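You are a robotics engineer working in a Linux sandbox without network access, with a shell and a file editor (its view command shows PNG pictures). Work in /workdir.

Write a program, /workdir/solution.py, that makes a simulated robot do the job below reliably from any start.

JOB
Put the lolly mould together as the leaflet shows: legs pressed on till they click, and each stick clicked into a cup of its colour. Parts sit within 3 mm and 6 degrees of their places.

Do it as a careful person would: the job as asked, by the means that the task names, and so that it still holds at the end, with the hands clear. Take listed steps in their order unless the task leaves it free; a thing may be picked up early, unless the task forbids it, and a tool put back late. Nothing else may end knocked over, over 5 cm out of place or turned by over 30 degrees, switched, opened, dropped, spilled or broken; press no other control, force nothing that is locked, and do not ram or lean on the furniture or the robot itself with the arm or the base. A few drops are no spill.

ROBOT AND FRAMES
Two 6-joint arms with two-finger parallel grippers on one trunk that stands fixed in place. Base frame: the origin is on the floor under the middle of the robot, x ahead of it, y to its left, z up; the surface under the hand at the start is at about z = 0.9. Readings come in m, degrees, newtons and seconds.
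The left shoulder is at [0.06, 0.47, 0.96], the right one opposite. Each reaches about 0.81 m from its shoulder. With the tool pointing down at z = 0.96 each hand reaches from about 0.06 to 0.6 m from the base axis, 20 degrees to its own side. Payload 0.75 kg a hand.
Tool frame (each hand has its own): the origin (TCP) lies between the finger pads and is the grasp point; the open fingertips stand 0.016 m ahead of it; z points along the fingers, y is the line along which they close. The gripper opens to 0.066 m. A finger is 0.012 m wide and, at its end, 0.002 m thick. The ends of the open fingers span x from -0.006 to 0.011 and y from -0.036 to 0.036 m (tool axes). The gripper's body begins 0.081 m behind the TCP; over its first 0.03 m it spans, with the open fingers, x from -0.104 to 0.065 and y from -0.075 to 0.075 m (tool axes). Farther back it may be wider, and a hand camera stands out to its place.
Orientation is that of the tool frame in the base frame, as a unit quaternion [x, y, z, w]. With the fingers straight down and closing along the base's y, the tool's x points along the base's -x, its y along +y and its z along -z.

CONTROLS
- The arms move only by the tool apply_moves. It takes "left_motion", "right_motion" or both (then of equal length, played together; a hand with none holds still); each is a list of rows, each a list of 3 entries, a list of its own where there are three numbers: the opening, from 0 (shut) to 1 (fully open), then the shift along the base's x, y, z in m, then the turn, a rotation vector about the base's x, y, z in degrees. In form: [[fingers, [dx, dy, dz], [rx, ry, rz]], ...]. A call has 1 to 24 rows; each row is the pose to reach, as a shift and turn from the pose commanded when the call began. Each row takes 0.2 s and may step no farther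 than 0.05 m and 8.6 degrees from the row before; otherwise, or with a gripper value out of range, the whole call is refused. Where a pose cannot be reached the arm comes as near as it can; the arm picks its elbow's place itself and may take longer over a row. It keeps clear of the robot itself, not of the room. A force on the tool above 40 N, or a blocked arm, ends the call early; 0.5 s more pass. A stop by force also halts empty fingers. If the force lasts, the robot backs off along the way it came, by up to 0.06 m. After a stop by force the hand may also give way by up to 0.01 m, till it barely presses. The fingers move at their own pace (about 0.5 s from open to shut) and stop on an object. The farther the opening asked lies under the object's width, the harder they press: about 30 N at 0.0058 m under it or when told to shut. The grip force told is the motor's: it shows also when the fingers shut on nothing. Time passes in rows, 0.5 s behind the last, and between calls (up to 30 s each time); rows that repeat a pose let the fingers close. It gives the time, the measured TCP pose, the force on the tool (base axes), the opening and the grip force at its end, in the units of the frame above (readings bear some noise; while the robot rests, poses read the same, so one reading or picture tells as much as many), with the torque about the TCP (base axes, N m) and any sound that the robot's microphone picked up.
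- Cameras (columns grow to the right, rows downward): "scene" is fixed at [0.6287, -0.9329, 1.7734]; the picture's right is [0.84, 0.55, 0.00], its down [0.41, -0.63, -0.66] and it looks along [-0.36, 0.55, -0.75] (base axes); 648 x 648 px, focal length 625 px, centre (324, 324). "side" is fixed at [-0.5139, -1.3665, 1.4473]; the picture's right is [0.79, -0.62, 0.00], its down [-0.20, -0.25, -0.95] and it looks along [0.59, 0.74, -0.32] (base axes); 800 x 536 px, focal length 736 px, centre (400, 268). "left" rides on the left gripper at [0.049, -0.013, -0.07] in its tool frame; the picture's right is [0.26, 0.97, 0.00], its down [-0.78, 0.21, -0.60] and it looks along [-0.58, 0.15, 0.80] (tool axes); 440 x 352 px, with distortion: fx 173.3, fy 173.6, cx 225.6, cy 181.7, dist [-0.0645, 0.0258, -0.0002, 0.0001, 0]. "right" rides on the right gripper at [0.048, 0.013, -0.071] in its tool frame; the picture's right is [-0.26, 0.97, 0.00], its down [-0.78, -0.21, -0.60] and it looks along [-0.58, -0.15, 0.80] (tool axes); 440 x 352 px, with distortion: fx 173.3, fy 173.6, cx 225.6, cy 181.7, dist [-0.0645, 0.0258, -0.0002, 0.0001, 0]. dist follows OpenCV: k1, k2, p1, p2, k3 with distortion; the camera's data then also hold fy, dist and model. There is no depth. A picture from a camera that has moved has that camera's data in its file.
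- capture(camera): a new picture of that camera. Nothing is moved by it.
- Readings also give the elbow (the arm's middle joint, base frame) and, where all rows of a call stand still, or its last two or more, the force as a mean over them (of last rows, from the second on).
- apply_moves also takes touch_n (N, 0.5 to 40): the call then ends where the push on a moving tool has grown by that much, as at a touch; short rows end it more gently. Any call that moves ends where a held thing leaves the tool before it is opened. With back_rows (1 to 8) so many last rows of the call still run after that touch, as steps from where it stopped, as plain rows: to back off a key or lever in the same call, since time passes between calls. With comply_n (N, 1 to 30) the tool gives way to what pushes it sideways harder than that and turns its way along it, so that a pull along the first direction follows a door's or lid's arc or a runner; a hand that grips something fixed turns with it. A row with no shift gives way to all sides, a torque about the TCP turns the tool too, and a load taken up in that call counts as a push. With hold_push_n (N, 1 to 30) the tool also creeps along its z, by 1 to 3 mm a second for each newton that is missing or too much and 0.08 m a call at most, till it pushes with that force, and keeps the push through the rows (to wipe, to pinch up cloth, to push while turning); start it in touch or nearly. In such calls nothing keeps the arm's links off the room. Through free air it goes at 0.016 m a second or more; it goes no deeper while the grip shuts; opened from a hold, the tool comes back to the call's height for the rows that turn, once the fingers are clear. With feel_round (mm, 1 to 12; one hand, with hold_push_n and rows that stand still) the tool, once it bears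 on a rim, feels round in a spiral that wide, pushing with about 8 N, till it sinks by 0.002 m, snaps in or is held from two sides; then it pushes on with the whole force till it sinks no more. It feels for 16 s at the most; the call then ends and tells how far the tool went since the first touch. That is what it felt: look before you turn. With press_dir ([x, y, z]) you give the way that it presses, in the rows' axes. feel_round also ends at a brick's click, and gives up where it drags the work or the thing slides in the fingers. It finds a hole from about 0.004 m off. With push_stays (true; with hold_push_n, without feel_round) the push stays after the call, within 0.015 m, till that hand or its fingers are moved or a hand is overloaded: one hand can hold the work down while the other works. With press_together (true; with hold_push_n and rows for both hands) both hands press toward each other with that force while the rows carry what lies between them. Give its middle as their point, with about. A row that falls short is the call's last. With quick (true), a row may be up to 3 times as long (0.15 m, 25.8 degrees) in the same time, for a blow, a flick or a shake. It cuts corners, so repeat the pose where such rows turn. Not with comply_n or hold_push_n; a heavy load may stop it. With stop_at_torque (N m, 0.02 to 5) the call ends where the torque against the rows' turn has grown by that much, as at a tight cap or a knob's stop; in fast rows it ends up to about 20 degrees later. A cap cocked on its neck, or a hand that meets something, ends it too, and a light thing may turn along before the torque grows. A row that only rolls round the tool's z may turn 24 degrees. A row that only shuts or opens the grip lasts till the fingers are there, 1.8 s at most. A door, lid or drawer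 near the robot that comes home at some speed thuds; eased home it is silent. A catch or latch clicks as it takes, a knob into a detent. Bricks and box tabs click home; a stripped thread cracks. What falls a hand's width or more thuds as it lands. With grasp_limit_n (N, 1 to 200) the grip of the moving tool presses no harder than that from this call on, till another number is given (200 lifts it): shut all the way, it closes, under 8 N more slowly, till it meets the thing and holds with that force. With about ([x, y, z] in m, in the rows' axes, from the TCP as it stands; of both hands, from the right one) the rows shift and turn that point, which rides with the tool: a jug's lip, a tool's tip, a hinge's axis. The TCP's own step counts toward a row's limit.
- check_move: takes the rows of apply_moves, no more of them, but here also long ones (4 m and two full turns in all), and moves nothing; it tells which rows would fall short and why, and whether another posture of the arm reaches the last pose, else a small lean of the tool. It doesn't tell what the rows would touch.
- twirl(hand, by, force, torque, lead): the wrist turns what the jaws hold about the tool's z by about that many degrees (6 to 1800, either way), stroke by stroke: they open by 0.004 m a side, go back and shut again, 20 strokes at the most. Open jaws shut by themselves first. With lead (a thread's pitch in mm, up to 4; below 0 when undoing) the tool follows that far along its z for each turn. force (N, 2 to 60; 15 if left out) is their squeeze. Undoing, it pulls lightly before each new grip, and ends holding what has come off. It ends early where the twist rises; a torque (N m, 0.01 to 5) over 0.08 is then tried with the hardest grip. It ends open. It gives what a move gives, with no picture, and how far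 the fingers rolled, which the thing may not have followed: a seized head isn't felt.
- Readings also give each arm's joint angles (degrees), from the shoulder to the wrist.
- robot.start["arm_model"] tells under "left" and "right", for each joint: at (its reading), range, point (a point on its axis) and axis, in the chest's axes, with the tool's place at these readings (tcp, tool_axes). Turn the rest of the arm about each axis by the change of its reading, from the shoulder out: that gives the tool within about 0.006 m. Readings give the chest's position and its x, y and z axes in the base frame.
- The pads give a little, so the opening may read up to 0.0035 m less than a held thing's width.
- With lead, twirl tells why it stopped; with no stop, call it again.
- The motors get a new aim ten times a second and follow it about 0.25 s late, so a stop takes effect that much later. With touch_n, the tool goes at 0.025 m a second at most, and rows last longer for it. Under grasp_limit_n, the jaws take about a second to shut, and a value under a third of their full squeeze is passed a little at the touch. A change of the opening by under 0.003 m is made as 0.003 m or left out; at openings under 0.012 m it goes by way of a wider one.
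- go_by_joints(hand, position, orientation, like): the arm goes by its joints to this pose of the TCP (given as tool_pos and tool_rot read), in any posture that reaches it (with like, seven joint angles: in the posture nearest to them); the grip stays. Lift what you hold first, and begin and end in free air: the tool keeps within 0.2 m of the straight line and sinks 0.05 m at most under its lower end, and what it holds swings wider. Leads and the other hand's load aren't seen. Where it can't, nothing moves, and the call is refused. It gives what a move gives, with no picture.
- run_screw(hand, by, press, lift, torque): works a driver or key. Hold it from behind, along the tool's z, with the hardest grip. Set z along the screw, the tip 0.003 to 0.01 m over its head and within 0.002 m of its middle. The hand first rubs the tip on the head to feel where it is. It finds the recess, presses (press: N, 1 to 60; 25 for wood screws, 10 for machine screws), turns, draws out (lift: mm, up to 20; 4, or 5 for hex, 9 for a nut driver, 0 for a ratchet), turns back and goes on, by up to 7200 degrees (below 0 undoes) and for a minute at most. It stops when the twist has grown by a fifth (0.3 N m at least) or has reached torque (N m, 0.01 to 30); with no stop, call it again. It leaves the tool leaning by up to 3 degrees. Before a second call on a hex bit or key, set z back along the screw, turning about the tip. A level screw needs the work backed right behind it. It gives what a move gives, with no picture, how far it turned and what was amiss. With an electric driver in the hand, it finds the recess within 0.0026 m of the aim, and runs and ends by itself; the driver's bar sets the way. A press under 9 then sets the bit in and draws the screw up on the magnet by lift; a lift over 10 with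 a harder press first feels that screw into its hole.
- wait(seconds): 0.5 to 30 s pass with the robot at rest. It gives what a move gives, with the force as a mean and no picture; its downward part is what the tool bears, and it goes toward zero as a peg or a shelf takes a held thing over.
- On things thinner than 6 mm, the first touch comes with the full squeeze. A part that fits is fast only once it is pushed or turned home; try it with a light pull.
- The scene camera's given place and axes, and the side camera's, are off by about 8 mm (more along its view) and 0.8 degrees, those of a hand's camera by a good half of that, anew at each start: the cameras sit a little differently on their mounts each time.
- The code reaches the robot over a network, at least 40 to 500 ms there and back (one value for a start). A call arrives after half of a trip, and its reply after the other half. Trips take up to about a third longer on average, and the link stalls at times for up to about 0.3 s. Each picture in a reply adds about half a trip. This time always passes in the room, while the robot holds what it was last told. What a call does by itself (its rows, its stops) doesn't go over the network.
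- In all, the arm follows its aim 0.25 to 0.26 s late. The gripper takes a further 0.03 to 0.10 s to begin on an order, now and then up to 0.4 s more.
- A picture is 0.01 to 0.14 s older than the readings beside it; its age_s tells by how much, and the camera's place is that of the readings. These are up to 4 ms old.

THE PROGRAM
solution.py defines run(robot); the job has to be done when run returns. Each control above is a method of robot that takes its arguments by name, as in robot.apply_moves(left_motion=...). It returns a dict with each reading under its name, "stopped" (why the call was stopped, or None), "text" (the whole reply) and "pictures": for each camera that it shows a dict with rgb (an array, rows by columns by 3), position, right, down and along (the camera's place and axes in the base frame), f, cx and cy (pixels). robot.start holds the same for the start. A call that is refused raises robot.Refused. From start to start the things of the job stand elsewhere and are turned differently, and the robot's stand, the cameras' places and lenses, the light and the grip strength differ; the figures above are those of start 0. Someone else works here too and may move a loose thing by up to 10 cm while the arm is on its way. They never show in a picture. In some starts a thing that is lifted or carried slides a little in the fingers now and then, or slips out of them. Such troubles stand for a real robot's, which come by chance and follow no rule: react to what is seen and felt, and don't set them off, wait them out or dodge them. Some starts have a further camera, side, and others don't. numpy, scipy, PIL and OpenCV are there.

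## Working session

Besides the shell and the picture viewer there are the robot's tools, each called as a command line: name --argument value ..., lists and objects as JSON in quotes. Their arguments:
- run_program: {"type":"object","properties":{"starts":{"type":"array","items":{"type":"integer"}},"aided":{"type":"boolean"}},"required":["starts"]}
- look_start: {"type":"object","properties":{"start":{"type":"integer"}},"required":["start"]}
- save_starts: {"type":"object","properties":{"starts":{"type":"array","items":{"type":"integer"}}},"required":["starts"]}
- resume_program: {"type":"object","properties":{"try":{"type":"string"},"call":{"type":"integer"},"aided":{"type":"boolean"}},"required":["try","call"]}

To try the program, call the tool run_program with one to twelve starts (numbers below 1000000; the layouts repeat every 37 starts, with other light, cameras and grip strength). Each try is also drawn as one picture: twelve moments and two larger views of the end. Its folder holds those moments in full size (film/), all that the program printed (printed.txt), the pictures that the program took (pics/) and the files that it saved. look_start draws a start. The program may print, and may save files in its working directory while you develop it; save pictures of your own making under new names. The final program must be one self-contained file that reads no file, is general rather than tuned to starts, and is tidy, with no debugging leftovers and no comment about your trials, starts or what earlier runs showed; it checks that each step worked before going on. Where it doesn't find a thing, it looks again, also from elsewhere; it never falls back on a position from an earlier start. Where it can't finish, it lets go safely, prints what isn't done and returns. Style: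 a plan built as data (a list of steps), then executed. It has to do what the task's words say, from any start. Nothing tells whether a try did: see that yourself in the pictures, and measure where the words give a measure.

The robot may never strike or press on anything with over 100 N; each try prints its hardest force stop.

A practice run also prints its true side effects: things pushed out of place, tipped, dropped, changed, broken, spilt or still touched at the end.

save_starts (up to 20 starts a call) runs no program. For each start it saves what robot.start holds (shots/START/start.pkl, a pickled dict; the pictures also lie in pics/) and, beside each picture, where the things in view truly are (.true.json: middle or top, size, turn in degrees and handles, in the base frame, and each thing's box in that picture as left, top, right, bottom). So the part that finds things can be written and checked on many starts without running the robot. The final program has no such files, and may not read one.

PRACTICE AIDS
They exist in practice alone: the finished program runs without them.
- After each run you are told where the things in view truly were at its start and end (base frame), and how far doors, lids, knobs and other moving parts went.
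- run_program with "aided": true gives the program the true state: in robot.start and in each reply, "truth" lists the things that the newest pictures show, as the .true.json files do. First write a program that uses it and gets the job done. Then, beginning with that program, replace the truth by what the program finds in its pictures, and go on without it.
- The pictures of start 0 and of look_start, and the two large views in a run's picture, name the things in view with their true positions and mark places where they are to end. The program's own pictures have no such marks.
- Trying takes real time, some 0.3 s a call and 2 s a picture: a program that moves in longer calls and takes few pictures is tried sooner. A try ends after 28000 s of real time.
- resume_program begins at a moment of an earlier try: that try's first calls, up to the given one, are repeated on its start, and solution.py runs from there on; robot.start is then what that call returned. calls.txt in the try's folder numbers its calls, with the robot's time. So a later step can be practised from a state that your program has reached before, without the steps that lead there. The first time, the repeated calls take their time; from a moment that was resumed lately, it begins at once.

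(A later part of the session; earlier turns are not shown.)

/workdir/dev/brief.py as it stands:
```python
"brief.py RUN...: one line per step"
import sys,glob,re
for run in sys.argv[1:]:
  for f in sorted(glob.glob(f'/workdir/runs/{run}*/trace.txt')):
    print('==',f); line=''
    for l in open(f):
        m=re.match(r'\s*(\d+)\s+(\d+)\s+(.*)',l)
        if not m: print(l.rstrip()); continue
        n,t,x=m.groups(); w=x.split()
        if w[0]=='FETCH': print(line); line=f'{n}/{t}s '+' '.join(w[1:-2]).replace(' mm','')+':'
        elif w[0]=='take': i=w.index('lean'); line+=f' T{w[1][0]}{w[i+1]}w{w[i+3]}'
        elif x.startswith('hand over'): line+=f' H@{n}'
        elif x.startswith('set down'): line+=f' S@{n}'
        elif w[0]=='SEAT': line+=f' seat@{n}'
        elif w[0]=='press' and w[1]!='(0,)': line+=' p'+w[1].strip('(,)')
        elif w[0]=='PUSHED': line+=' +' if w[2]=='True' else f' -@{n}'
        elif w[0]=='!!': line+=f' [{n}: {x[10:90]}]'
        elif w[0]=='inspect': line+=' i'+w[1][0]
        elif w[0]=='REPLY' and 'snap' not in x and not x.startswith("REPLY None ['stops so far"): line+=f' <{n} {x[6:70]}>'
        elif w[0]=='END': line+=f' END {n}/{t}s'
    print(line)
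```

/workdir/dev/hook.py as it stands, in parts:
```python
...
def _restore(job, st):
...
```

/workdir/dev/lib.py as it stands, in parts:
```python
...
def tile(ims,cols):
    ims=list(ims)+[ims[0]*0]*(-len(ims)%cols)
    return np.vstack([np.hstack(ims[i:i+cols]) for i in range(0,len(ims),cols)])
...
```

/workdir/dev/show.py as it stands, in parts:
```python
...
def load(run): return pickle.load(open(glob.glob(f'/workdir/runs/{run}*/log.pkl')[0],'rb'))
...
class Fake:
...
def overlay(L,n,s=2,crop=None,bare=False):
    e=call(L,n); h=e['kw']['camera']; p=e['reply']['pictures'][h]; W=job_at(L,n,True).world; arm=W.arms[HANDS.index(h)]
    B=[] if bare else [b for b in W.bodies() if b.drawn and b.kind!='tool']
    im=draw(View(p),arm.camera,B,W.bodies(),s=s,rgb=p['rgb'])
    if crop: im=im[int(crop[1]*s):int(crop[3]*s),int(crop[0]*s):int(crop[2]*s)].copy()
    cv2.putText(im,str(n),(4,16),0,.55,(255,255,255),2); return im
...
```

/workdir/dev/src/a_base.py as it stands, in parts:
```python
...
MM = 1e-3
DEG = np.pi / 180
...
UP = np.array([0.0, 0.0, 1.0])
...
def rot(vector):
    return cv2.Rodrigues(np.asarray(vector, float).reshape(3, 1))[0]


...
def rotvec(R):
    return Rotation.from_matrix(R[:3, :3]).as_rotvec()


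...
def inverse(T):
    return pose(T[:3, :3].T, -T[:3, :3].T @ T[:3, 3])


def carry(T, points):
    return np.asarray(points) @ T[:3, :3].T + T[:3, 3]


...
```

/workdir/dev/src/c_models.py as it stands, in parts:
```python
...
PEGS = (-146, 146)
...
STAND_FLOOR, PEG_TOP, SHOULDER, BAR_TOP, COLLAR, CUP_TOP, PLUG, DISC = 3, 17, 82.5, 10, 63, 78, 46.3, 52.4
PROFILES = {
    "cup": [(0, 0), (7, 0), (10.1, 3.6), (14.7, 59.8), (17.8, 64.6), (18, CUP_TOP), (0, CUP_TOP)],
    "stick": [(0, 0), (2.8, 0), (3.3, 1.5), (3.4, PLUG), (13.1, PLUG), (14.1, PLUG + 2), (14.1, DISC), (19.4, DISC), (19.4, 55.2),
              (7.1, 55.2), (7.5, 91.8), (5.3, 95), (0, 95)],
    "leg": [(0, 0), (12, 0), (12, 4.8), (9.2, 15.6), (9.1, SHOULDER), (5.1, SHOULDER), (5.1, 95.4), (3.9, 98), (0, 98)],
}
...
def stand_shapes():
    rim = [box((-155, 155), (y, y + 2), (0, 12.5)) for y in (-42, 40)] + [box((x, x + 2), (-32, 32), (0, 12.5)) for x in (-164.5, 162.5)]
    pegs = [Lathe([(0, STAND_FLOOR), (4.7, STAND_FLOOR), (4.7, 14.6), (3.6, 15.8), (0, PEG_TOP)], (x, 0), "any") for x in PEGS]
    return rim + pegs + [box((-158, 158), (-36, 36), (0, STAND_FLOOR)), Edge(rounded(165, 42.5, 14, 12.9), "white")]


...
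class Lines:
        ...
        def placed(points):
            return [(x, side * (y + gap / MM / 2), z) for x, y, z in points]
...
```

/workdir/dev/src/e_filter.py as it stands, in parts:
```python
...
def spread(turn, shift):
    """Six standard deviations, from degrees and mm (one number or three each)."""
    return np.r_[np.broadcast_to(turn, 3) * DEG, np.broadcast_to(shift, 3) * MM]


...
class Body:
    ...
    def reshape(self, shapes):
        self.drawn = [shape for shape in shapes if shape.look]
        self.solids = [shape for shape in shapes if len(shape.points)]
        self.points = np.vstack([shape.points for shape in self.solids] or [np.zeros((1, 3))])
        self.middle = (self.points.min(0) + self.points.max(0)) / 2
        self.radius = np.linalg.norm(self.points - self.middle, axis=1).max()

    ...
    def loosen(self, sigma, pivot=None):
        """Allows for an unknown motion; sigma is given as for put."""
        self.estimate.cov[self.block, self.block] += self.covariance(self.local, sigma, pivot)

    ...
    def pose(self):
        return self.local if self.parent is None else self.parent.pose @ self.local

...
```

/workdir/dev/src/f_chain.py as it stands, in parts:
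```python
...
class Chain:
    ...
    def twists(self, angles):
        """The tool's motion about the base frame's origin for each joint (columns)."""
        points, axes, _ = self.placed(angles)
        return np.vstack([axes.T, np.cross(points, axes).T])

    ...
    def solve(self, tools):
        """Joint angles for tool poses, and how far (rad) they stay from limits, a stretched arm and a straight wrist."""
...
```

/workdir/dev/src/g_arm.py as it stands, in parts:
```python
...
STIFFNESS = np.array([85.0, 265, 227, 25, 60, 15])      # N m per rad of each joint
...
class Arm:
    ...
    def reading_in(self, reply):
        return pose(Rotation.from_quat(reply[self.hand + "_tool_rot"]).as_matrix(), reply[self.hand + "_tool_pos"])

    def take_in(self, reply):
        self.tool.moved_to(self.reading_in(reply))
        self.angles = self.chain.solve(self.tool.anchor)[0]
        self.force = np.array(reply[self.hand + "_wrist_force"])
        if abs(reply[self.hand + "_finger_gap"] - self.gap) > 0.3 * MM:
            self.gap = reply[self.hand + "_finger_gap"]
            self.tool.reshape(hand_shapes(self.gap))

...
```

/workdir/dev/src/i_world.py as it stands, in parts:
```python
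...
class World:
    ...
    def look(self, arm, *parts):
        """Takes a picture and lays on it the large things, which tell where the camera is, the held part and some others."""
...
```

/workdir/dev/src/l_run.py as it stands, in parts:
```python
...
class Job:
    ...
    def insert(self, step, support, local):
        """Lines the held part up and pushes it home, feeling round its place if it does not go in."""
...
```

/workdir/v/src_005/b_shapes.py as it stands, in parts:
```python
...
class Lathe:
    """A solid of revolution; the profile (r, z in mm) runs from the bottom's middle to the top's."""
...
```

```bash
cd /workdir/dev; cat > /tmp/p2.py <<'E'
import sys; sys.path.insert(0,'/workdir/dev')
from show import *
np.set_printoptions(precision=1,suppress=True,floatmode='fixed',sign='+',linewidth=220)
for run in ['007_start32','008_start5','008_start62']:
    L=load(run); job=Job(Fake(L[0]['reply'])); A=job.world.right
    C=[e for e in L if 'n' in e and e['kind']!='state']
    def stand(i,d):
        while 0<=i<len(C):
            t=[t for t in C[i]['reply'].get('truth',[]) if t['name']=='mould stand']
            if t and C[i]['kind']=='capture': return np.r_[np.array(t[0]['centre'][:2])/MM,t[0]['yaw']]
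            i+=d
        return np.full(3,np.nan)
    for i,e in enumerate(C):
        if e['kind']=='apply_moves' and 'snap' in e['reply']['text']:
            a=A.reading_in(C[i-1]['reply']); b=A.reading_in(e['reply']); q0=A.chain.solve(a)[0]; q1=A.chain.solve(b)[0]
            f=-UP*24; want=A.chain.twists(q0).T@np.r_[np.cross(a[:3,3],f),f]/STIFFNESS
            print(e['n'],'d',(b-a)[:3,3]/MM,'r',rotvec(b@inverse(a))/DEG,'dq',(q1-q0)/DEG,'want',want/DEG,'F',np.array(e['reply']['right_wrist_force']),'stand',stand(i,1)-stand(i,-1))
E
python3 /tmp/p2.py
```

```text
84 d [-2.3 -1.5 -5.5] r [+1.4 +1.4 -1.0] dq [-0.2 +0.1 +0.3 +2.2 -0.3 -0.1] want [+0.0 +2.6 +2.4 +4.2 -0.5 +0.0] F [ +1.8  +0.0 +17.8] stand [-1.0 +1.0 -1.0]
112 d [-2.0 -2.3 -4.7] r [-0.3 +1.1 -0.3] dq [-0.1 -0.0 +0.5 +0.5 +0.5 +0.0] want [+0.0 +3.4 +2.6 +1.1 +3.0 +0.0] F [ +3.8  +2.7 +19.0] stand [-1.0 -3.0 +1.0]
341 d [-3.1 -1.2 -6.3] r [-0.4 +1.2 -0.1] dq [+0.0 +0.2 +0.5 +0.1 +0.6 +0.1] want [+0.0 +2.7 +2.4 +0.5 +2.4 +0.0] F [ +4.7  +0.8 +20.6] stand [+0.0 +0.0 +0.0]
367 d [-4.9 -2.2 -8.8] r [+0.5 +2.4 -0.6] dq [-0.4 +0.0 +0.8 +1.8 +0.8 -0.1] want [+0.0 +2.8 +2.4 +3.0 +2.1 +0.0] F [ +4.6  +1.7 +19.5] stand [-2.0 +0.0 -1.0]
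394 d [-3.1 -3.1 -5.9] r [+0.6 +2.3 -0.5] dq [-0.6 +0.0 +0.3 +2.1 +1.0 -0.4] want [+0.0 +2.9 +2.4 +3.5 +2.1 +0.0] F [ +0.4  -2.0 +20.1] stand [-4.0 +0.0 -1.0]
420 d [-1.0 -2.2 -3.8] r [+2.0 +2.5 -0.7] dq [-0.9 -0.2 -0.2 +3.4 +0.3 -0.4] want [+0.0 +3.0 +2.3 +6.3 +1.5 +0.0] F [ +6.0  +1.8 +23.1] stand [+0.0 +0.0 +0.0]
468 d [ +5.8  +6.1 -65.9] r [+1.9 -5.2 +3.1] dq [ -0.0  -5.2 +24.7  -9.6 -18.4 +17.2] want [+0.0 +3.1 +2.3 +7.2 +2.0 +0.0] F [ +3.2  +5.7 +26.4] stand [+0.0 +0.0 +0.0]
500 d [-0.8 -1.6 -2.8] r [-0.4 +0.7 -0.1] dq [-0.1 +0.0 +0.1 +0.3 +0.6 -0.2] want [+0.0 +3.3 +2.7 +0.8 +3.4 +0.0] F [+11.0  +9.1 +24.6] stand [+nan +nan +nan]
20 d [-4.4 +2.6 -7.6] r [+2.8 +1.3 -1.4] dq [-0.6 -0.1 +0.4 +3.1 -1.0 +0.6] want [+0.0 +1.9 +1.4 +6.3 -1.6 -0.0] F [ +2.6  -0.7 +21.3] stand [-3.0 +4.0 -1.0]
47 d [-1.3 -1.9 -6.9] r [-1.6 -0.4 +0.7] dq [+0.3 +0.4 +0.2 -1.5 +0.3 +0.0] want [+0.0 +3.0 +2.3 -3.8 +1.6 -0.0] F [ +1.8  +3.9 +18.5] stand [+0.0 -3.0 +0.0]
302 d [-2.5 +0.4 -1.4] r [+1.2 +1.0 -0.6] dq [-0.2 -0.2 +0.1 +1.6 +0.1 -0.1] want [+0.0 +2.3 +2.3 +4.7 +1.4 -0.0] F [ +6.3  +3.2 +26.9] stand [-1.0 -4.0 -1.0]
328 d [-2.5 -1.7 -6.0] r [+0.2 +1.4 -0.6] dq [-0.3 +0.1 +0.5 +0.9 +0.3 +0.2] want [+0.0 +2.4 +2.4 +2.1 +2.3 -0.0] F [ +2.2  -0.5 +18.2] stand [+0.0 +0.0 +0.0]
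354 d [-4.0 -2.4 -6.6] r [+0.0 +2.1 -0.4] dq [-0.4 +0.1 +0.5 +1.7 +0.9 -0.5] want [+0.0 +2.5 +2.4 +2.6 +2.1 -0.0] F [ +0.2  -1.7 +18.7] stand [-4.0 +0.0 -1.0]
384 d [-4.5 -0.9 -6.7] r [+0.8 +2.7 -0.7] dq [-0.5 +0.1 +0.2 +2.7 +0.7 -0.2] want [+0.0 +2.6 +2.3 +4.3 +1.5 -0.0] F [ +2.2  +0.2 +20.4] stand [-4.0 +0.0 +1.0]
411 d [-2.7 -1.3 -4.5] r [+1.1 +2.3 -0.6] dq [-0.5 -0.2 +0.2 +2.7 +0.1 -0.3] want [+0.0 +2.7 +2.3 +6.0 +1.4 -0.0] F [ +3.1  -0.2 +20.8] stand [+0.0 +0.0 +0.0]
436 d [-0.9 -1.5 -3.0] r [-1.2 -0.2 +0.2] dq [+0.3 +0.1 +0.1 -1.0 +0.5 +0.2] want [+0.0 +2.9 +2.4 -1.6 +2.3 -0.0] F [ +2.8  +3.3 +19.4] stand [+nan +nan +nan]
22 d [-3.9 +6.3 -7.1] r [+2.7 +0.9 -1.3] dq [-0.3 +0.2 +0.1 +3.0 -0.4 +0.1] want [+0.0 +1.5 +1.7 +5.6 -0.6 -0.0] F [ +0.9  -2.3 +16.0] stand [-2.0 +7.0 -1.0]
48 d [-1.1 -4.7 -7.3] r [-2.0 -0.7 +1.4] dq [+0.2 +0.2 +0.4 -2.1 -0.1 -0.5] want [+0.0 +2.1 +2.0 -4.9 +0.6 +0.0] F [ -1.8  +1.7 +17.6] stand [-1.0 -4.0 +0.0]
213 d [-4.5 -0.9 -7.5] r [-0.6 +1.7 +0.5] dq [-0.0 +0.3 +0.7 -0.3 +0.8 -0.4] want [+0.0 +1.6 +2.4 -1.2 +2.3 -0.0] F [ +2.6  +0.3 +17.1] stand [-3.0 +0.0 -1.0]
242 d [ -5.4  +0.8 -11.1] r [+3.0 +2.5 -1.3] dq [-0.2 -0.0 -0.1 +3.9 -0.6 +0.2] want [+0.0 +1.3 +1.8 +9.0 -1.3 -0.0] F [ +2.2  -0.7 +24.2] stand [+0.0 +0.0 +0.0]
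270 d [-2.2 +0.5 -4.4] r [+0.5 +1.3 -0.5] dq [-0.3 +0.4 +0.2 +1.0 +0.4 +0.0] want [+0.0 +1.7 +2.2 +1.7 +1.6 -0.0] F [ +4.2  -0.1 +20.4] stand [+0.0 +0.0 +0.0]
303 d [-3.9 +0.1 -5.1] r [+0.7 +1.5 -1.0] dq [-0.1 +0.2 +0.3 +1.3 +0.6 +0.6] want [+0.0 +1.8 +2.3 +4.1 +1.4 -0.0] F [ +2.0  -2.2 +18.4] stand [-1.0 +0.0 +0.0]
322 d [-3.8 -1.4 -7.9] r [+1.8 +2.6 -1.4] dq [-0.3 +0.0 -0.0 +3.3 -0.1 +0.0] want [+0.0 +1.8 +2.2 +7.5 -0.3 -0.0] F [ +3.4  +1.3 +24.9] stand [+0.0 +0.0 +0.0]
339 d [-6.8 +0.1 -8.6] r [+1.9 +3.1 -1.5] dq [-0.5 +0.0 +0.2 +3.6 +0.1 +0.2] want [+0.0 +2.0 +2.0 +6.9 +0.2 -0.0] F [ +3.4  -1.3 +17.9] stand [+nan +nan +nan]
```

```bash
cd /workdir/dev; cat > /tmp/p3.py <<'E'
import sys; sys.path.insert(0,'/workdir/dev')
from show import *
np.set_printoptions(precision=2,suppress=True,floatmode='fixed',sign='+',linewidth=220)
X=[];Y=[]
for run in ['007_start32','008_start5','008_start62']:
    L=load(run); job=Job(Fake(L[0]['reply'])); A=job.world.right
    C=[e for e in L if 'n' in e and e['kind']!='state']
    def st(r):
        T=A.reading_in(r); q=A.chain.solve(T)[0]; f=np.array(r['right_wrist_force']); m=np.array(r['right_ft_torque'])
        return T,q,-A.chain.twists(q).T@np.r_[m+np.cross(T[:3,3],f),f]
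    for i,e in enumerate(C):
        if e['kind']=='apply_moves' and 'snap' in e['reply']['text'] and len(e['kw']['right_motion'])<10:
          for j in (i,i+1):
            T0,q0,t0=st(C[j-1]['reply']); T1,q1,t1=st(C[j]['reply']); row=C[j]['kw']['right_motion'][-1]
            if j==i: cmd=A.chain.placed(q0+t0/STIFFNESS+A.chain.load(q0)/STIFFNESS)[2]
            new=pose(rot(np.array(row[2])*DEG)@cmd[:3,:3],cmd[:3,3]+row[1])
            da=A.chain.solve(new)[0]-A.chain.solve(cmd)[0]; cmd=new
            X.append((da-(q1-q0))/DEG); Y.append(t1-t0)
            if j==i and len(X)<24: print(C[j]['n'],'x',X[-1],'tau',Y[-1],'M',np.array(C[j]['reply']['right_ft_torque']))
X=np.array(X);Y=np.array(Y)
for k in range(6):
    K=(X[:,k]@Y[:,k])/(X[:,k]@X[:,k]); print(k,'K %.0f'%(K/DEG),'res %.2f'%np.std(Y[:,k]-K*X[:,k]),'of %.2f'%np.std(Y[:,k]))
E
python3 /tmp/p3.py
```

```text
84 x [-0.02 +1.88 +1.71 +2.30 -0.19 -0.13] tau [-0.55 +7.31 +6.23 +1.52 +0.10 +0.29] M [-0.19 -0.22 +0.25]
112 x [+0.37 +2.49 +1.99 +0.34 +2.58 +0.03] tau [ +0.38 +11.46  +8.24  +0.37  +3.11  -0.09] M [+0.36 -0.25 +0.07]
341 x [+0.02 +2.87 +1.42 +0.27 +1.77 +0.31] tau [ +0.43 +10.03  +7.26  +0.26  +1.73  -0.03] M [+0.15 -0.06 -0.04]
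367 x [+0.59 +3.78 +0.59 +1.25 +1.70 -0.20] tau [+1.17 +9.84 +5.68 +1.12 +0.40 +0.03] M [-0.13 +0.01 +0.07]
394 x [+0.95 +3.86 +1.52 +1.54 +1.12 +0.21] tau [ +2.19 +11.38  +5.18  +1.61  -0.53  +0.06] M [-0.03 -0.11 +0.07]
420 x [+0.47 +2.56 +1.91 +3.27 +1.35 -0.24] tau [ +1.13 +11.46  +8.58  +2.88  +2.27  +0.09] M [-0.13 -0.26 +0.06]
500 x [+0.33 +2.57 +2.31 +0.65 +2.83 +0.17] tau [ +1.33 +12.96 +11.50  +0.74  +4.88  +0.14] M [+0.03 -0.22 +0.04]
20 x [+0.26 +1.43 +0.49 +3.59 -0.22 -1.16] tau [+0.86 +6.85 +4.11 +2.53 -1.36 -0.27] M [-0.32 -0.22 -0.11]
47 x [-0.25 +1.98 +1.49 -1.92 +1.73 +0.08] tau [-0.41 +8.89 +6.50 -1.49 +1.64 -0.05] M [+0.29 +0.16 -0.01]
302 x [-0.27 +0.36 +0.39 +0.76 +0.15 +0.48] tau [-0.29 +3.12 +3.47 +0.63 +0.75 +0.06] M [-0.49 -0.32 +0.11]
328 x [+0.55 +1.81 +1.24 +1.25 +2.26 -0.14] tau [+1.04 +7.34 +6.29 +1.21 +1.75 +0.08] M [-0.03 -0.46 -0.01]
354 x [+0.55 +3.33 +1.20 +1.13 +1.39 -0.15] tau [+1.40 +9.31 +4.84 +1.04 -0.07 -0.04] M [+0.10 -0.18 -0.04]
0 K 108 res 0.50 of 0.92
1 K 221 res 1.67 of 9.04
2 K 240 res 1.56 of 7.60
3 K 48 res 0.32 of 2.06
4 K 79 res 0.88 of 2.16
5 K 7 res 0.12 of 0.13
```

```bash
cd /workdir/dev; cat > /tmp/p3.py <<'E'
import sys; sys.path.insert(0,'/workdir/dev')
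from show import *
np.set_printoptions(precision=2,suppress=True,floatmode='fixed',sign='+',linewidth=220)
X=[];Y=[];X0=[];Y0=[]
for run in ['007_start32','008_start5','008_start62']:
    L=load(run); job=Job(Fake(L[0]['reply'])); A=job.world.right
    C=[e for e in L if 'n' in e and e['kind']!='state']
    def st(r):
        T=A.reading_in(r); q=A.chain.solve(T)[0]; f=np.array(r['right_wrist_force']); m=np.array(r['right_ft_torque'])
        return T,q,-A.chain.twists(q).T@np.r_[m+np.cross(T[:3,3],f),f]
    for i,e in enumerate(C):
        if e['kind']=='apply_moves' and 'snap' in e['reply']['text'] and len(e['kw']['right_motion'])<10 and e['n']!=302:
            T0,q0,t0=st(C[i-1]['reply']); T1,q1,t1=st(e['reply']); T2,q2,t2=st(C[i+1]['reply'])
            f=-UP*24; want=A.chain.twists(q0).T@np.r_[np.cross(T0[:3,3],f),f]/STIFFNESS
            X.append((want-(q1-q0))/DEG); Y.append(t1); X0.append((q1-q2)/DEG); Y0.append(t2)
            print(e['n'],'x',X[-1],'tau',t1,'ideal',want*STIFFNESS*20/24,'after',t2)
X=np.array(X);Y=np.array(Y);X0=np.array(X0);Y0=np.array(Y0)
for k in range(6):
    x,y=X[:,k]-X0[:,k],Y[:,k]-Y0[:,k]
    K=(x@y)/(x@x); print(k,'K %.0f'%(K/DEG),'res %.2f'%np.std(y-K*x),'of %.2f'%np.std(y))
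E
python3 /tmp/p3.py | cut -c1-200
```

```text
84 x [+0.17 +2.47 +2.17 +1.97 -0.23 +0.12] tau [+0.10 +8.74 +7.56 +1.78 -0.24 +0.30] ideal [+0.00 +9.83 +8.02 +1.52 -0.44 +0.00] after [+0.54 +0.52 +0.17 +0.14 -0.31 +0.12]
112 x [+0.10 +3.46 +2.10 +0.57 +2.48 -0.04] tau [ +0.49 +12.84  +9.40  +0.46  +3.55  -0.03] ideal [ +0.00 +13.20  +8.61  +0.40  +2.61  +0.00] after [-0.08 -0.69 -0.93 -0.14 -0.49 -0.08]
341 x [-0.00 +2.54 +1.91 +0.41 +1.76 -0.05] tau [ +0.71 +10.39  +9.22  +0.32  +2.95  -0.09] ideal [ +0.00 +10.44  +8.06  +0.20  +2.07  +0.00] after [-0.04 +0.62 -0.30 -0.02 -0.43 -0.01]
367 x [+0.40 +2.77 +1.61 +1.18 +1.27 +0.08] tau [+0.38 +9.94 +8.40 +1.28 +2.46 +0.13] ideal [ +0.00 +10.83  +7.94  +1.08  +1.85  +0.00] after [+0.12 +0.47 +1.18 +0.12 +0.62 -0.03]
394 x [+0.62 +2.90 +2.10 +1.35 +1.10 +0.44] tau [ +0.98 +11.37  +7.78  +1.56  +1.62  +0.08] ideal [ +0.00 +11.24  +7.92  +1.27  +1.80  +0.00] after [-0.68 -0.16 +0.01 -0.17 +0.06 +0.05]
420 x [+0.89 +3.17 +2.51 +2.96 +1.25 +0.39] tau [ +1.29 +12.85  +9.68  +3.22  +2.52  +0.12] ideal [ +0.00 +11.53  +7.67  +2.30  +1.33  +0.00] after [+0.30 -0.41 -1.16 -0.16 -0.91 -0.00]
500 x [+0.10 +3.31 +2.60 +0.44 +2.82 +0.16] tau [ +0.72 +14.71 +13.33  +0.67  +5.67  +0.12] ideal [ +0.00 +12.85  +8.98  +0.28  +2.97  +0.00] after [+0.98 -0.23 -0.12 +0.17 +0.01 +0.01]
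20 x [+0.58 +2.08 +1.03 +3.22 -0.57 -0.59] tau [+0.79 +7.85 +5.19 +3.02 -1.29 -0.17] ideal [+0.00 +7.46 +4.57 +2.29 -1.35 -0.00] after [-0.07 +0.14 +0.86 +0.32 +0.58 +0.06]
47 x [-0.34 +2.60 +2.13 -2.29 +1.29 -0.03] tau [ -0.56 +10.52  +7.94  -1.79  +2.04  -0.11] ideal [ +0.00 +11.40  +7.60  -1.38  +1.43  -0.00] after [+0.56 +1.26 +2.33 -0.14 +1.21 -0.06]
328 x [+0.26 +2.30 +1.90 +1.20 +1.98 -0.17] tau [+0.77 +8.62 +7.93 +1.25 +2.31 +0.09] ideal [+0.00 +9.30 +8.08 +0.78 +2.03 -0.00] after [+0.82 -0.35 -0.54 +0.24 -0.34 +0.04]
354 x [+0.38 +2.45 +1.94 +0.92 +1.27 +0.45] tau [+0.75 +9.32 +7.35 +1.07 +1.65 -0.05] ideal [+0.00 +9.74 +7.95 +0.94 +1.87 -0.00] after [-0.08 -0.22 -0.50 -0.14 -0.28 -0.12]
384 x [+0.52 +2.52 +2.03 +1.61 +0.83 +0.22] tau [ +0.75 +10.07  +7.77  +1.89  +1.46  +0.03] ideal [ +0.00 +10.14  +7.48  +1.56  +1.32  -0.00] after [-0.07 -0.99 -0.52 -0.11 -0.03 +0.09]
411 x [+0.52 +2.90 +2.16 +3.32 +1.27 +0.31] tau [ +1.11 +11.00  +8.47  +2.97  +1.68  +0.17] ideal [ +0.00 +10.50  +7.67  +2.18  +1.19  -0.00] after [-0.42 +0.17 +1.33 +0.16 +0.88 -0.06]
436 x [-0.26 +2.83 +2.36 -0.54 +1.78 -0.16] tau [ -0.08 +11.05  +8.94  -0.70  +3.11  +0.04] ideal [ +0.00 +11.35  +8.03  -0.58  +2.01  -0.00] after [-0.77 -0.94 -2.85 -0.07 -1.89 +0.01]
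22 x [+0.29 +1.28 +1.52 +2.58 -0.28 -0.08] tau [+0.70 +4.69 +4.42 +2.13 -0.48 -0.03] ideal [+0.00 +5.84 +5.46 +2.03 -0.56 -0.00] after [+0.34 -0.52 -1.37 -0.29 -0.31 -0.02]
48 x [-0.23 +1.86 +1.62 -2.82 +0.65 +0.55] tau [-0.94 +7.38 +5.89 -1.97 +0.41 +0.01] ideal [+0.00 +8.13 +6.72 -1.79 +0.52 +0.00] after [+0.29 +1.17 +2.44 -0.45 +0.87 -0.07]
213 x [+0.01 +1.37 +1.75 -0.90 +1.41 +0.42] tau [+0.03 +5.25 +7.48 -0.53 +2.28 -0.07] ideal [+0.00 +6.23 +7.97 -0.45 +1.97 -0.00] after [-0.34 -0.92 -2.05 -0.03 -0.87 -0.00]
242 x [+0.24 +1.35 +1.93 +5.14 -0.63 -0.22] tau [+0.39 +6.34 +7.68 +4.53 -1.28 -0.10] ideal [+0.00 +5.20 +6.07 +3.29 -1.11 -0.00] after [+0.29 +0.75 -0.22 -0.22 -0.69 -0.07]
270 x [+0.26 +1.36 +2.04 +0.72 +1.24 -0.01] tau [+0.44 +6.66 +8.55 +1.00 +2.28 +0.07] ideal [+0.00 +6.64 +7.41 +0.63 +1.42 -0.00] after [+0.02 -0.05 +0.33 -0.07 +0.28 -0.04]
303 x [+0.12 +1.62 +1.99 +2.79 +0.89 -0.56] tau [+0.96 +6.61 +7.15 +1.95 +1.35 -0.03] ideal [+0.00 +6.89 +7.45 +1.50 +1.26 -0.00] after [+0.32 +0.51 -0.27 +0.03 -0.46 +0.02]
322 x [+0.29 +1.74 +2.26 +4.23 -0.17 -0.05] tau [+0.25 +8.20 +9.74 +3.94 +0.06 +0.19] ideal [+0.00 +6.87 +7.39 +2.73 -0.23 -0.00] after [+0.08 -0.91 -0.60 -0.23 +0.28 -0.09]
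339 x [+0.51 +1.98 +1.83 +3.24 +0.05 -0.25] tau [+1.28 +6.85 +6.13 +2.91 +0.25 -0.05] ideal [+0.00 +7.64 +6.56 +2.50 +0.17 -0.00] after [-0.25 +0.28 +1.45 +0.31 +0.83 +0.00]
0 K 102 res 0.54 of 0.73
1 K 229 res 1.03 of 2.71
2 K 241 res 1.91 of 2.39
3 K 51 res 0.31 of 1.63
4 K 95 res 0.73 of 1.91
5 K 4 res 0.11 of 0.11
```

```bash
cd /workdir/dev; cat t_ctl6.py; echo; cat t_play.py; cat mock.py
```

```text
from t_ctl4 import *
D=[]
for run,h in (('005_start5','right'),('005_start0','right'),('005_start5','left'),('005_start0','left')):
    ch,X=data(run,h); prev=None
    for o in X:
        C=o['Cs']@pose(rot(np.array([-1.25*(1 if h=='right' else -.8),-.7,0])*DEG)); C[:,:3,3]+=[0,0,.009]; o['c']=ch.solve(C)[0]/DEG
        o['load']=np.einsum('k,kj->j',[.55,.55,.4,0],o['levs'])*9.81
        o['J']=np.cross(o['A'],carry(o['T'],[0,0,.03])-o['P']).T*DEG/MM
    D.append(X)
def sim(j,base,per,alpha,sagk,jump,detail=False):
    out=[]
    for X in D:
        z=0
        for a,o in zip(X,X[1:]):
            c=np.r_[a['c'][-1,j],o['c'][:,j]]; load=np.linspace(a['load'][j],o['load'][j],len(c)); c=c-sagk*load/STIFFNESS[j]/DEG; play=base+per*np.abs(load); dq=0
            for k in range(1,len(c)):
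                z+=c[k]-c[k-1]
                if abs(z)>play[k]: n=np.sign(z)*(play[k]-jump); dq+=z-n; z=n
            e=(o['q'][j]-a['q'][j])/DEG-dq; z=np.clip(z-(1-alpha)*e,-play[-1],play[-1])
            size=np.abs(o['q']-a['q']).max()/DEG; free=abs(o['F'][2])<6 and abs(a['F'][2])<6
            out.append((e,size if free else -1))
    return np.array(out)
from scipy.optimize import minimize
for j in range(6):
    def cost(p):
        o=sim(j,*p); m=(o[:,1]>0)&(o[:,1]<12); return np.abs(o[m,0]).mean()
    old=[TYPICAL_PLAY[j]/DEG,0,1,0,0]
    r=minimize(cost,[.15,.12 if j in(1,2) else .01,.6,1,.02],method='Nelder-Mead',options=dict(maxfev=250,initial_simplex=np.array([.15,.12 if j in(1,2) else .01,.6,1,.02])+np.vstack([np.zeros(5),np.diag([.08,.04,-.4,-.4,.05])])))
    def rep(p):
        o=sim(j,*p); return np.array([np.abs(o[(o[:,1]>a)&(o[:,1]<b),0]).mean() for a,b in((0.05,2),(2,12),(12,999))])
    print(j,'old',rep(old),'new',rep(r.x),r.x)

from lib import *
L=pickle.load(open('../runs/003_start0/log.pkl','rb'))
s=L[0]; chest=pose(np.array(s['chest axes']).T,s['chest position'])
C={h:Chain(s['arm_model'][h],chest) for h in HANDS}
for h in HANDS: print(C[h].points,C[h].axes,C[h].tool)
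cmd={h:toolpose(s,h) for h in HANDS}
out=[]
for d in L[1:]:
    if 'rows' not in d: continue
    h=d['hand']; r=d['rows'][-1]
    cmd[h]=pose(rot(np.array(r[2])*DEG)@cmd[h][:3,:3],cmd[h][:3,3]+r[1])
    T=toolpose(d,h); q,m=C[h].solve(T); qc,_=C[h].solve(cmd[h]); qr=np.array(d[h+'_joint angles'])[Chain.JOINTS]
    F=np.array(d[h+'_wrist_force']); M=np.array(d[h+'_ft_torque'])+np.cross(T[:3,3],F)
    tau=-C[h].twists(q).T@np.r_[M,F]
    out.append(np.r_[h=='right',np.degrees(q),np.degrees(qc-q),tau])
    print(h[0],d['tag'],'ik-q %.2f'%np.abs(np.degrees(q)-qr).max(),'q',np.degrees(q).round(1),'e',np.degrees(qc-q).round(2),'tau',tau.round(2),d['stopped'] or '')
np.save('../v/play.npy',np.array(out))
"kinematic mock: true layouts, perfect perception; catches logic and planning errors"
from t_plan import *
import traceback
class Mock:
    class Refused(Exception): pass
    def __init__(s,d):
        s.start=d; s.T={h:toolpose(d,h) for h in HANDS}; s.gap={h:.066 for h in HANDS}; s.width={h:0 for h in HANDS}; s.calls=s.pics=s.rows=0; s.t=0
    def reply(s):
        r=dict(stopped=None,text='',time_s=s.t)
        for h in HANDS: r.update({h+'_tool_pos':s.T[h][:3,3],h+'_tool_rot':Rotation.from_matrix(s.T[h][:3,:3]).as_quat(),h+'_wrist_force':[0,0,0],h+'_finger_gap':s.gap[h],h+'_gripper_force':0})
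        return r
    def apply_moves(s,**kw):
        s.calls+=1; n=0
        for h in HANDS:
            rows=kw.get(h+'_motion')
            if not rows: continue
            assert len(rows)<=24; last=(np.zeros(3),np.eye(3)); n=len(rows)
            for g,d,rv in rows:
                R=rot(np.array(rv)*DEG)
                if np.linalg.norm(np.array(d)-last[0])>.05 or np.linalg.norm(rotvec(R@last[1].T))>8.6*DEG: raise s.Refused('row too long')
                last=(np.array(d),R)
            s.T[h]=pose(R@s.T[h][:3,:3],s.T[h][:3,3]+d); s.gap[h]=max(g*.066,s.width[h]) if g<.01 else g*.066
        s.t+=.5+.2*n; return s.reply()
    def capture(s,camera):
        s.pics+=1; s.t+=.5; return dict(pictures={camera:s.start['pictures'][camera]})
import lib
lib.fit=lambda view,camera,body,others,limit=30: Fit(body,100,100,0)
lib.PLAY=np.full(6,1e-5); lib.PLAY_PER_LOAD=np.zeros(6); Chain.load=lambda s,a: np.zeros(6); _p=Arm.press
def pr(s,n): s.clicks+=1; s.robot.calls+=1; s.robot.t+=2
Arm.press=pr
_c=Hands.close_on
def c(self,arm,part,grip,spin): arm.robot.width[arm.hand]=grip.width; return _c(self,arm,part,grip,spin)
Hands.close_on=c
def play(s):
    import t_plan
    t_plan.Fake=Mock; W=true_world(s); job=Job.__new__(Job); job.world=W; job.hands=Hands(W); job.done={}; t0=time.time(); R=W.left.robot; out=[]
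    for step in PLAN:
        try: job.fetch(step); job.seat(step)
        except Failed as e:
            out.append(f'{step}: {e} @'+'>'.join(f.name for f in traceback.extract_tb(e.__traceback__)[1:])); break
    print(s,'cpu %.0f calls %d pics %d robot %.0f s'%(time.time()-t0,R.calls,R.pics,R.t),out,flush=True)
if __name__=='__main__':
    for s in map(int,sys.argv[1:]): play(s)
```

```bash
cd /workdir/dev; python3 - <<'E'
from show import *
L=load('008_start5'); ims=[overlay(L,69,4,(110,0,330,170)),overlay(L,69,4,(110,0,330,170),True)]
L=load('008_start62'); n=[e['n'] for e in L if e['kind']=='capture' and e['kw']['camera']=='left' and 66<e['n']<81]; print(n)
ims+=[overlay(L,n[0],2),overlay(L,n[1],2)]
ims=[cv2.resize(i,(880,690)) for i in ims]
cv2.imwrite('/workdir/v/a.png',tile(ims,2))
E
python3 cmp.py 008_start62 66 81 | cut -c1-130;  python3 brief.py 007_start32 | grep "bar at"
```

```text
[70, 73, 77]
69 r * sta[+3.6 +1.6 +0.9]y+0.0 bar[+4.2 -0.9 -0.3]y-0.1t6.8/7.0 cup[+2.5 +0.9 +0.0]t0.3/0.0 cam [+52.4 +10.3 -73.6]
70 l   sta[+3.5 -0.2 +0.9]y-0.2 bar[+4.2 -1.8 -1.6]y-0.1t6.3/7.0 leg[+4.7 -0.3 -0.4]t0.4/0.0 cam [+53.1 -10.7 -69.4]
72 r * sta[+3.5 -0.2 +0.9]y-0.2 bar[+4.2 -2.0 -0.4]y-0.4t0.2/0.0 cup[+2.9 +0.9 +0.0]t0.3/0.0 cam [+52.4 +10.3 -73.6]
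73 l   sta[+3.5 -0.3 +0.9]y-0.3 bar[+4.4 -2.2 -0.5]y-0.4t0.1/0.0 leg[+5.0 -0.4 -0.4]t0.4/0.0 cam [+53.1 -10.7 -69.4]
76 r * sta[+3.5 -0.3 +0.9]y-0.3 bar[+3.6 -1.7 -1.6]y-0.2t0.2/0.0 cup[+3.0 +1.0 +0.0]t0.3/0.0 cam [+52.4 +10.3 -73.6]
77 l   sta[+3.2 -0.1 +0.9]y-0.4 bar[+3.8 -1.6 -1.3]y-0.3t0.2/0.0 leg[+5.2 -0.3 -0.4]t0.5/0.0 cam [+53.1 -10.7 -69.4]
81 r   sta[+4.0 -0.2 +0.9]y-0.3 bar[+4.2 -1.3 -0.6]y-0.1t0.3/0.0 leg[+3.3 +0.1 -0.9]t0.2/0.0 cam [+52.4 +10.3 -73.6]
115/220s bar at 0: Tl24w14 H@120 seat@130 +
```

View /workdir/v/a.png

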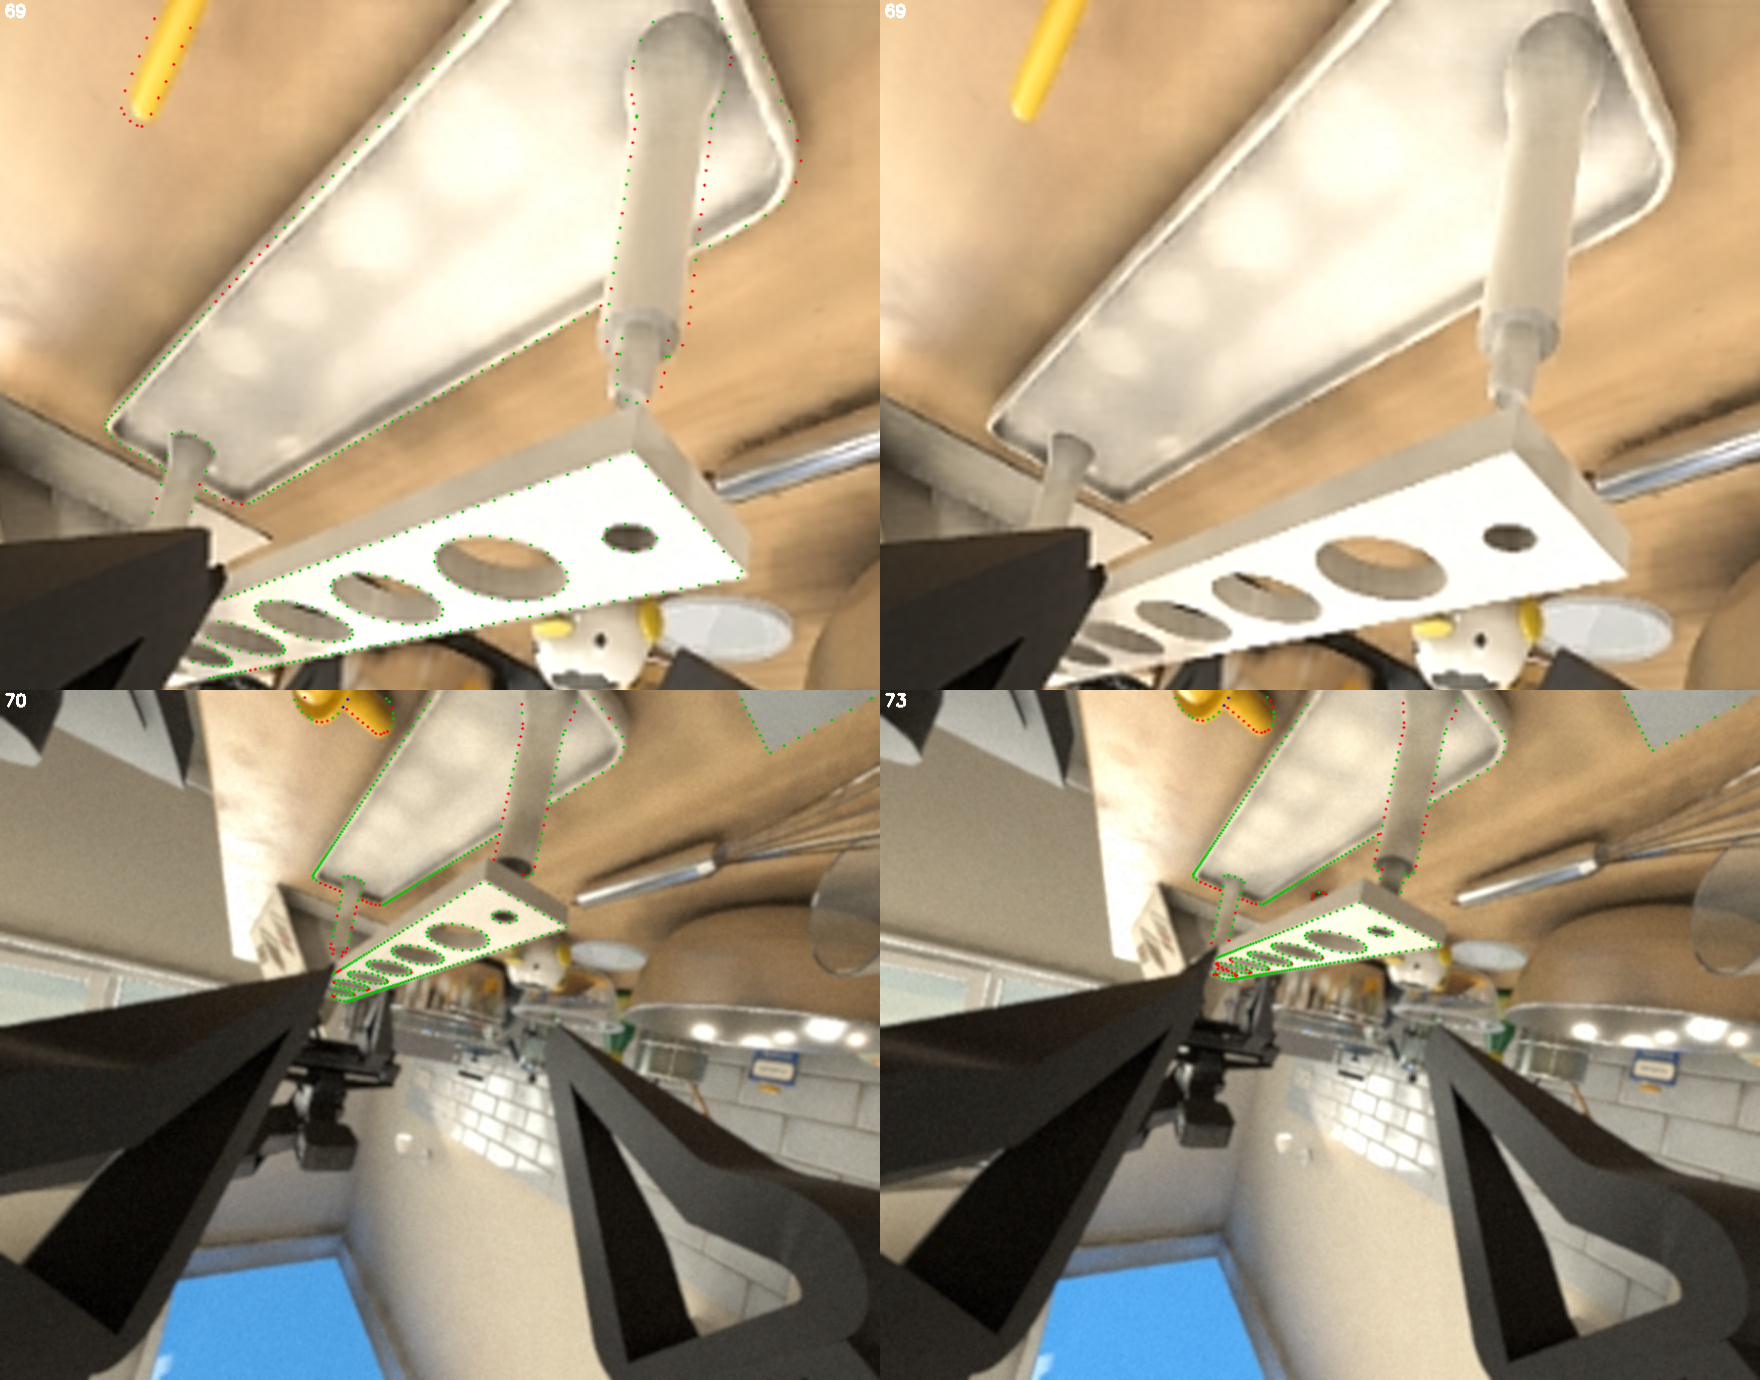

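```bash
cd /workdir/dev; cat lib.py | head -30; cat > t_bar.py <<'E'
from cmp import *
import show
np.set_printoptions(precision=1,suppress=True,floatmode='fixed',sign='+',linewidth=200)
def before(L,n):
    i=next(i for i,e in enumerate(L) if e.get('n')==n and e['kind']=='capture')
    j=max(j for j in range(i) if L[j]['kind']=='state')
    job=Job(Fake(L[0]['reply'])); show._restore(job,L[j]['state'])
    for e in L[j:i]:
        if e['kind']=='apply_moves':
            for a in job.world.arms: a.take_in(e['reply'])
    for a in job.world.arms: a.robot=SimpleNamespace(capture=lambda camera,r=L[i]['reply']:r)
    return job,L[i]['reply']
def rel(W,truth):
    def T(name):
        t=[t for t in truth if t['name']==name][0]; return np.array(t['centre']),t['yaw']
    out=[]
    legs=[np.array(t['centre']) for t in truth if t['name']=='stand leg']
    cb,yb=T('holder bar'); eb=carry(W.bar.pose,[0,0,.005])-cb
    for x in PEGS:
        p=carry(W.stand.pose,[x*MM,0,.052]); l=min(legs,key=lambda l:np.linalg.norm(l-p)); out.append(((p-l-eb)/MM)[:2])
    return np.array(out).ravel()
def merge(W):
    legs=[p for p in W.seated if p.kind=='leg']
    W.stand.reshape(stand_shapes()+[Lathe([(r,z+STAND_FLOOR) for r,z in PROFILES['leg']],(x,0),'any') for x in PEGS])
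    for p in legs: W.seated.remove(p); p.known=False
if __name__=='__main__':
  for run,ns in (('008_start5',(69,72,76,79,86,99)),('008_start62',(70,73)),('007_start32',None)):
    L=load(run)
    ns=ns or [e['n'] for e in L if e['kind']=='capture' and e['kw']['camera']=='left' and 130<e['n']<142]
    for n in ns:
        s=f'{run} {n}'
        for mode in range(3):
            job,rep=before(L,n); W=job.world
            if mode: merge(W)
            if mode==2: W.stand.loosen(spread([0,0,.6],[2.5,2.5,0]))
            v=W.look(W.left,*W.seated,W.bar); f=v.fits[W.stand]; s+=' | %s %.2f/%d'%(rel(W,rep['truth']),f.score,f.count)
        print(s)
E
python3 t_bar.py
```

```text
import glob,pickle,json,os,time
_here=os.path.dirname(os.path.abspath(__file__))
for _f in sorted(glob.glob(_here+'/src/*.py')): exec(compile(open(_f).read(),_f,'exec'))
np.set_printoptions(precision=3, suppress=True, linewidth=200)
def campose(p):
    R=np.array([p['right'],p['down'],p['along']],float).T
    u,_,v=np.linalg.svd(R); return pose(u@v,p['position'])
def toolpose(st,h): return pose(Rotation.from_quat(st[h+'_tool_rot']).as_matrix(),st[h+'_tool_pos'])
def draw(view,camera,bodies,others=None,s=2,rgb=None):
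    im=cv2.resize(np.ascontiguousarray((view.image if rgb is None else rgb)[...,::-1]).astype(np.uint8),None,fx=s,fy=s,interpolation=cv2.INTER_CUBIC)
    for b in bodies:
        o=Outline(view,camera,b,others or bodies)
        if o.count==0: continue
        off,cl,amid=view.find_edges(o.pixels,o.normals,o.looks,2)
        for p,f,c,a in zip(o.pixels,off,cl,amid):
            col=(0,200,0) if c>.25 and abs(f)<1 else (255,0,0) if a else (0,0,255)
            cv2.circle(im,tuple(np.rint(((p+.5)*s-.5)*8).astype(int)),6,col,-1,cv2.LINE_AA,3)
    return im
def tile(ims,cols):
    ims=list(ims)+[ims[0]*0]*(-len(ims)%cols)
    return np.vstack([np.hstack(ims[i:i+cols]) for i in range(0,len(ims),cols)])
def truth_pose(t):
    kind={'mould stand':'stand','holder bar':'bar','lolly cup':'cup','lolly stick':'stick','stand leg':'leg'}.get(t['name'])
    if kind is None: return None,None
    R=rot([0,0,t['yaw']*DEG])
    if kind=='stick' and t['tilt']>30: R=None
    c=np.array(t['centre'],float)
    if R is None: return kind,None
    h={'stand':17,'bar':10,'cup':78,'stick':95,'leg':98}[kind]
    return kind,pose(R,c-UP*h*MM/2)
008_start5 69 | [+1.0 +3.5 -1.4 +3.6] 0.94/119 | [+0.2 +4.2 -2.3 +4.3] 0.80/179 | [+0.1 +4.3 -2.4 +4.4] 0.80/179
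008_start5 72 | [+1.4 +2.5 -1.1 +2.6] 0.81/118 | [+1.1 +2.7 -1.3 +2.8] 0.76/169 | [+1.0 +2.8 -1.5 +2.9] 0.77/169
008_start5 76 | [-0.0 +1.8 -2.3 +1.9] 0.73/117 | [+0.1 +0.2 -2.7 +0.3] 0.68/164 | [+0.1 +0.1 -2.6 +0.2] 0.68/164
008_start5 79 | [+1.2 +2.6 -2.6 +2.7] 0.92/71 | [+1.0 +3.0 -2.9 +3.1] 0.77/120 | [+1.0 +3.0 -2.9 +3.1] 0.76/120
008_start5 86 | [+1.5 +0.2 -3.4 +0.3] 0.78/115 | [+1.1 -0.3 -3.0 -0.2] 0.72/164 | [+1.3 +2.4 -3.1 +2.5] 0.70/172
008_start5 99 | [+1.1 +1.0 -2.6 +1.2] 0.92/118 | [+0.4 +0.5 -2.6 +0.7] 0.81/174 | [+0.4 +0.5 -2.7 +0.7] 0.81/174
008_start62 70 | [+0.4 +1.5 -1.8 +1.6] 0.95/114 | [-0.5 +1.4 -2.6 +1.5] 0.81/185 | [-0.5 +1.2 -2.4 +1.3] 0.80/186
008_start62 73 | [+0.3 +1.7 -2.1 +1.8] 0.95/114 | [-0.3 +1.8 -2.5 +1.8] 0.83/178 | [-0.3 +1.6 -2.3 +1.6] 0.83/178
007_start32 134 | [+1.3 +0.4 +0.5 +0.4] 0.91/126 | [+0.7 +0.5 -0.0 +0.5] 0.84/224 | [+0.5 +0.6 -0.1 +0.6] 0.84/225
007_start32 137 | [+1.0 -0.2 +0.0 -0.2] 0.90/124 | [+0.7 -0.3 -0.1 -0.3] 0.82/195 | [+0.7 -0.2 -0.4 -0.2] 0.82/195
007_start32 141 | [+0.2 +0.5 -0.3 +0.5] 0.89/74 | [+0.1 +0.6 -0.6 +0.6] 0.81/132 | [+0.1 +0.6 -0.6 +0.6] 0.81/132
```

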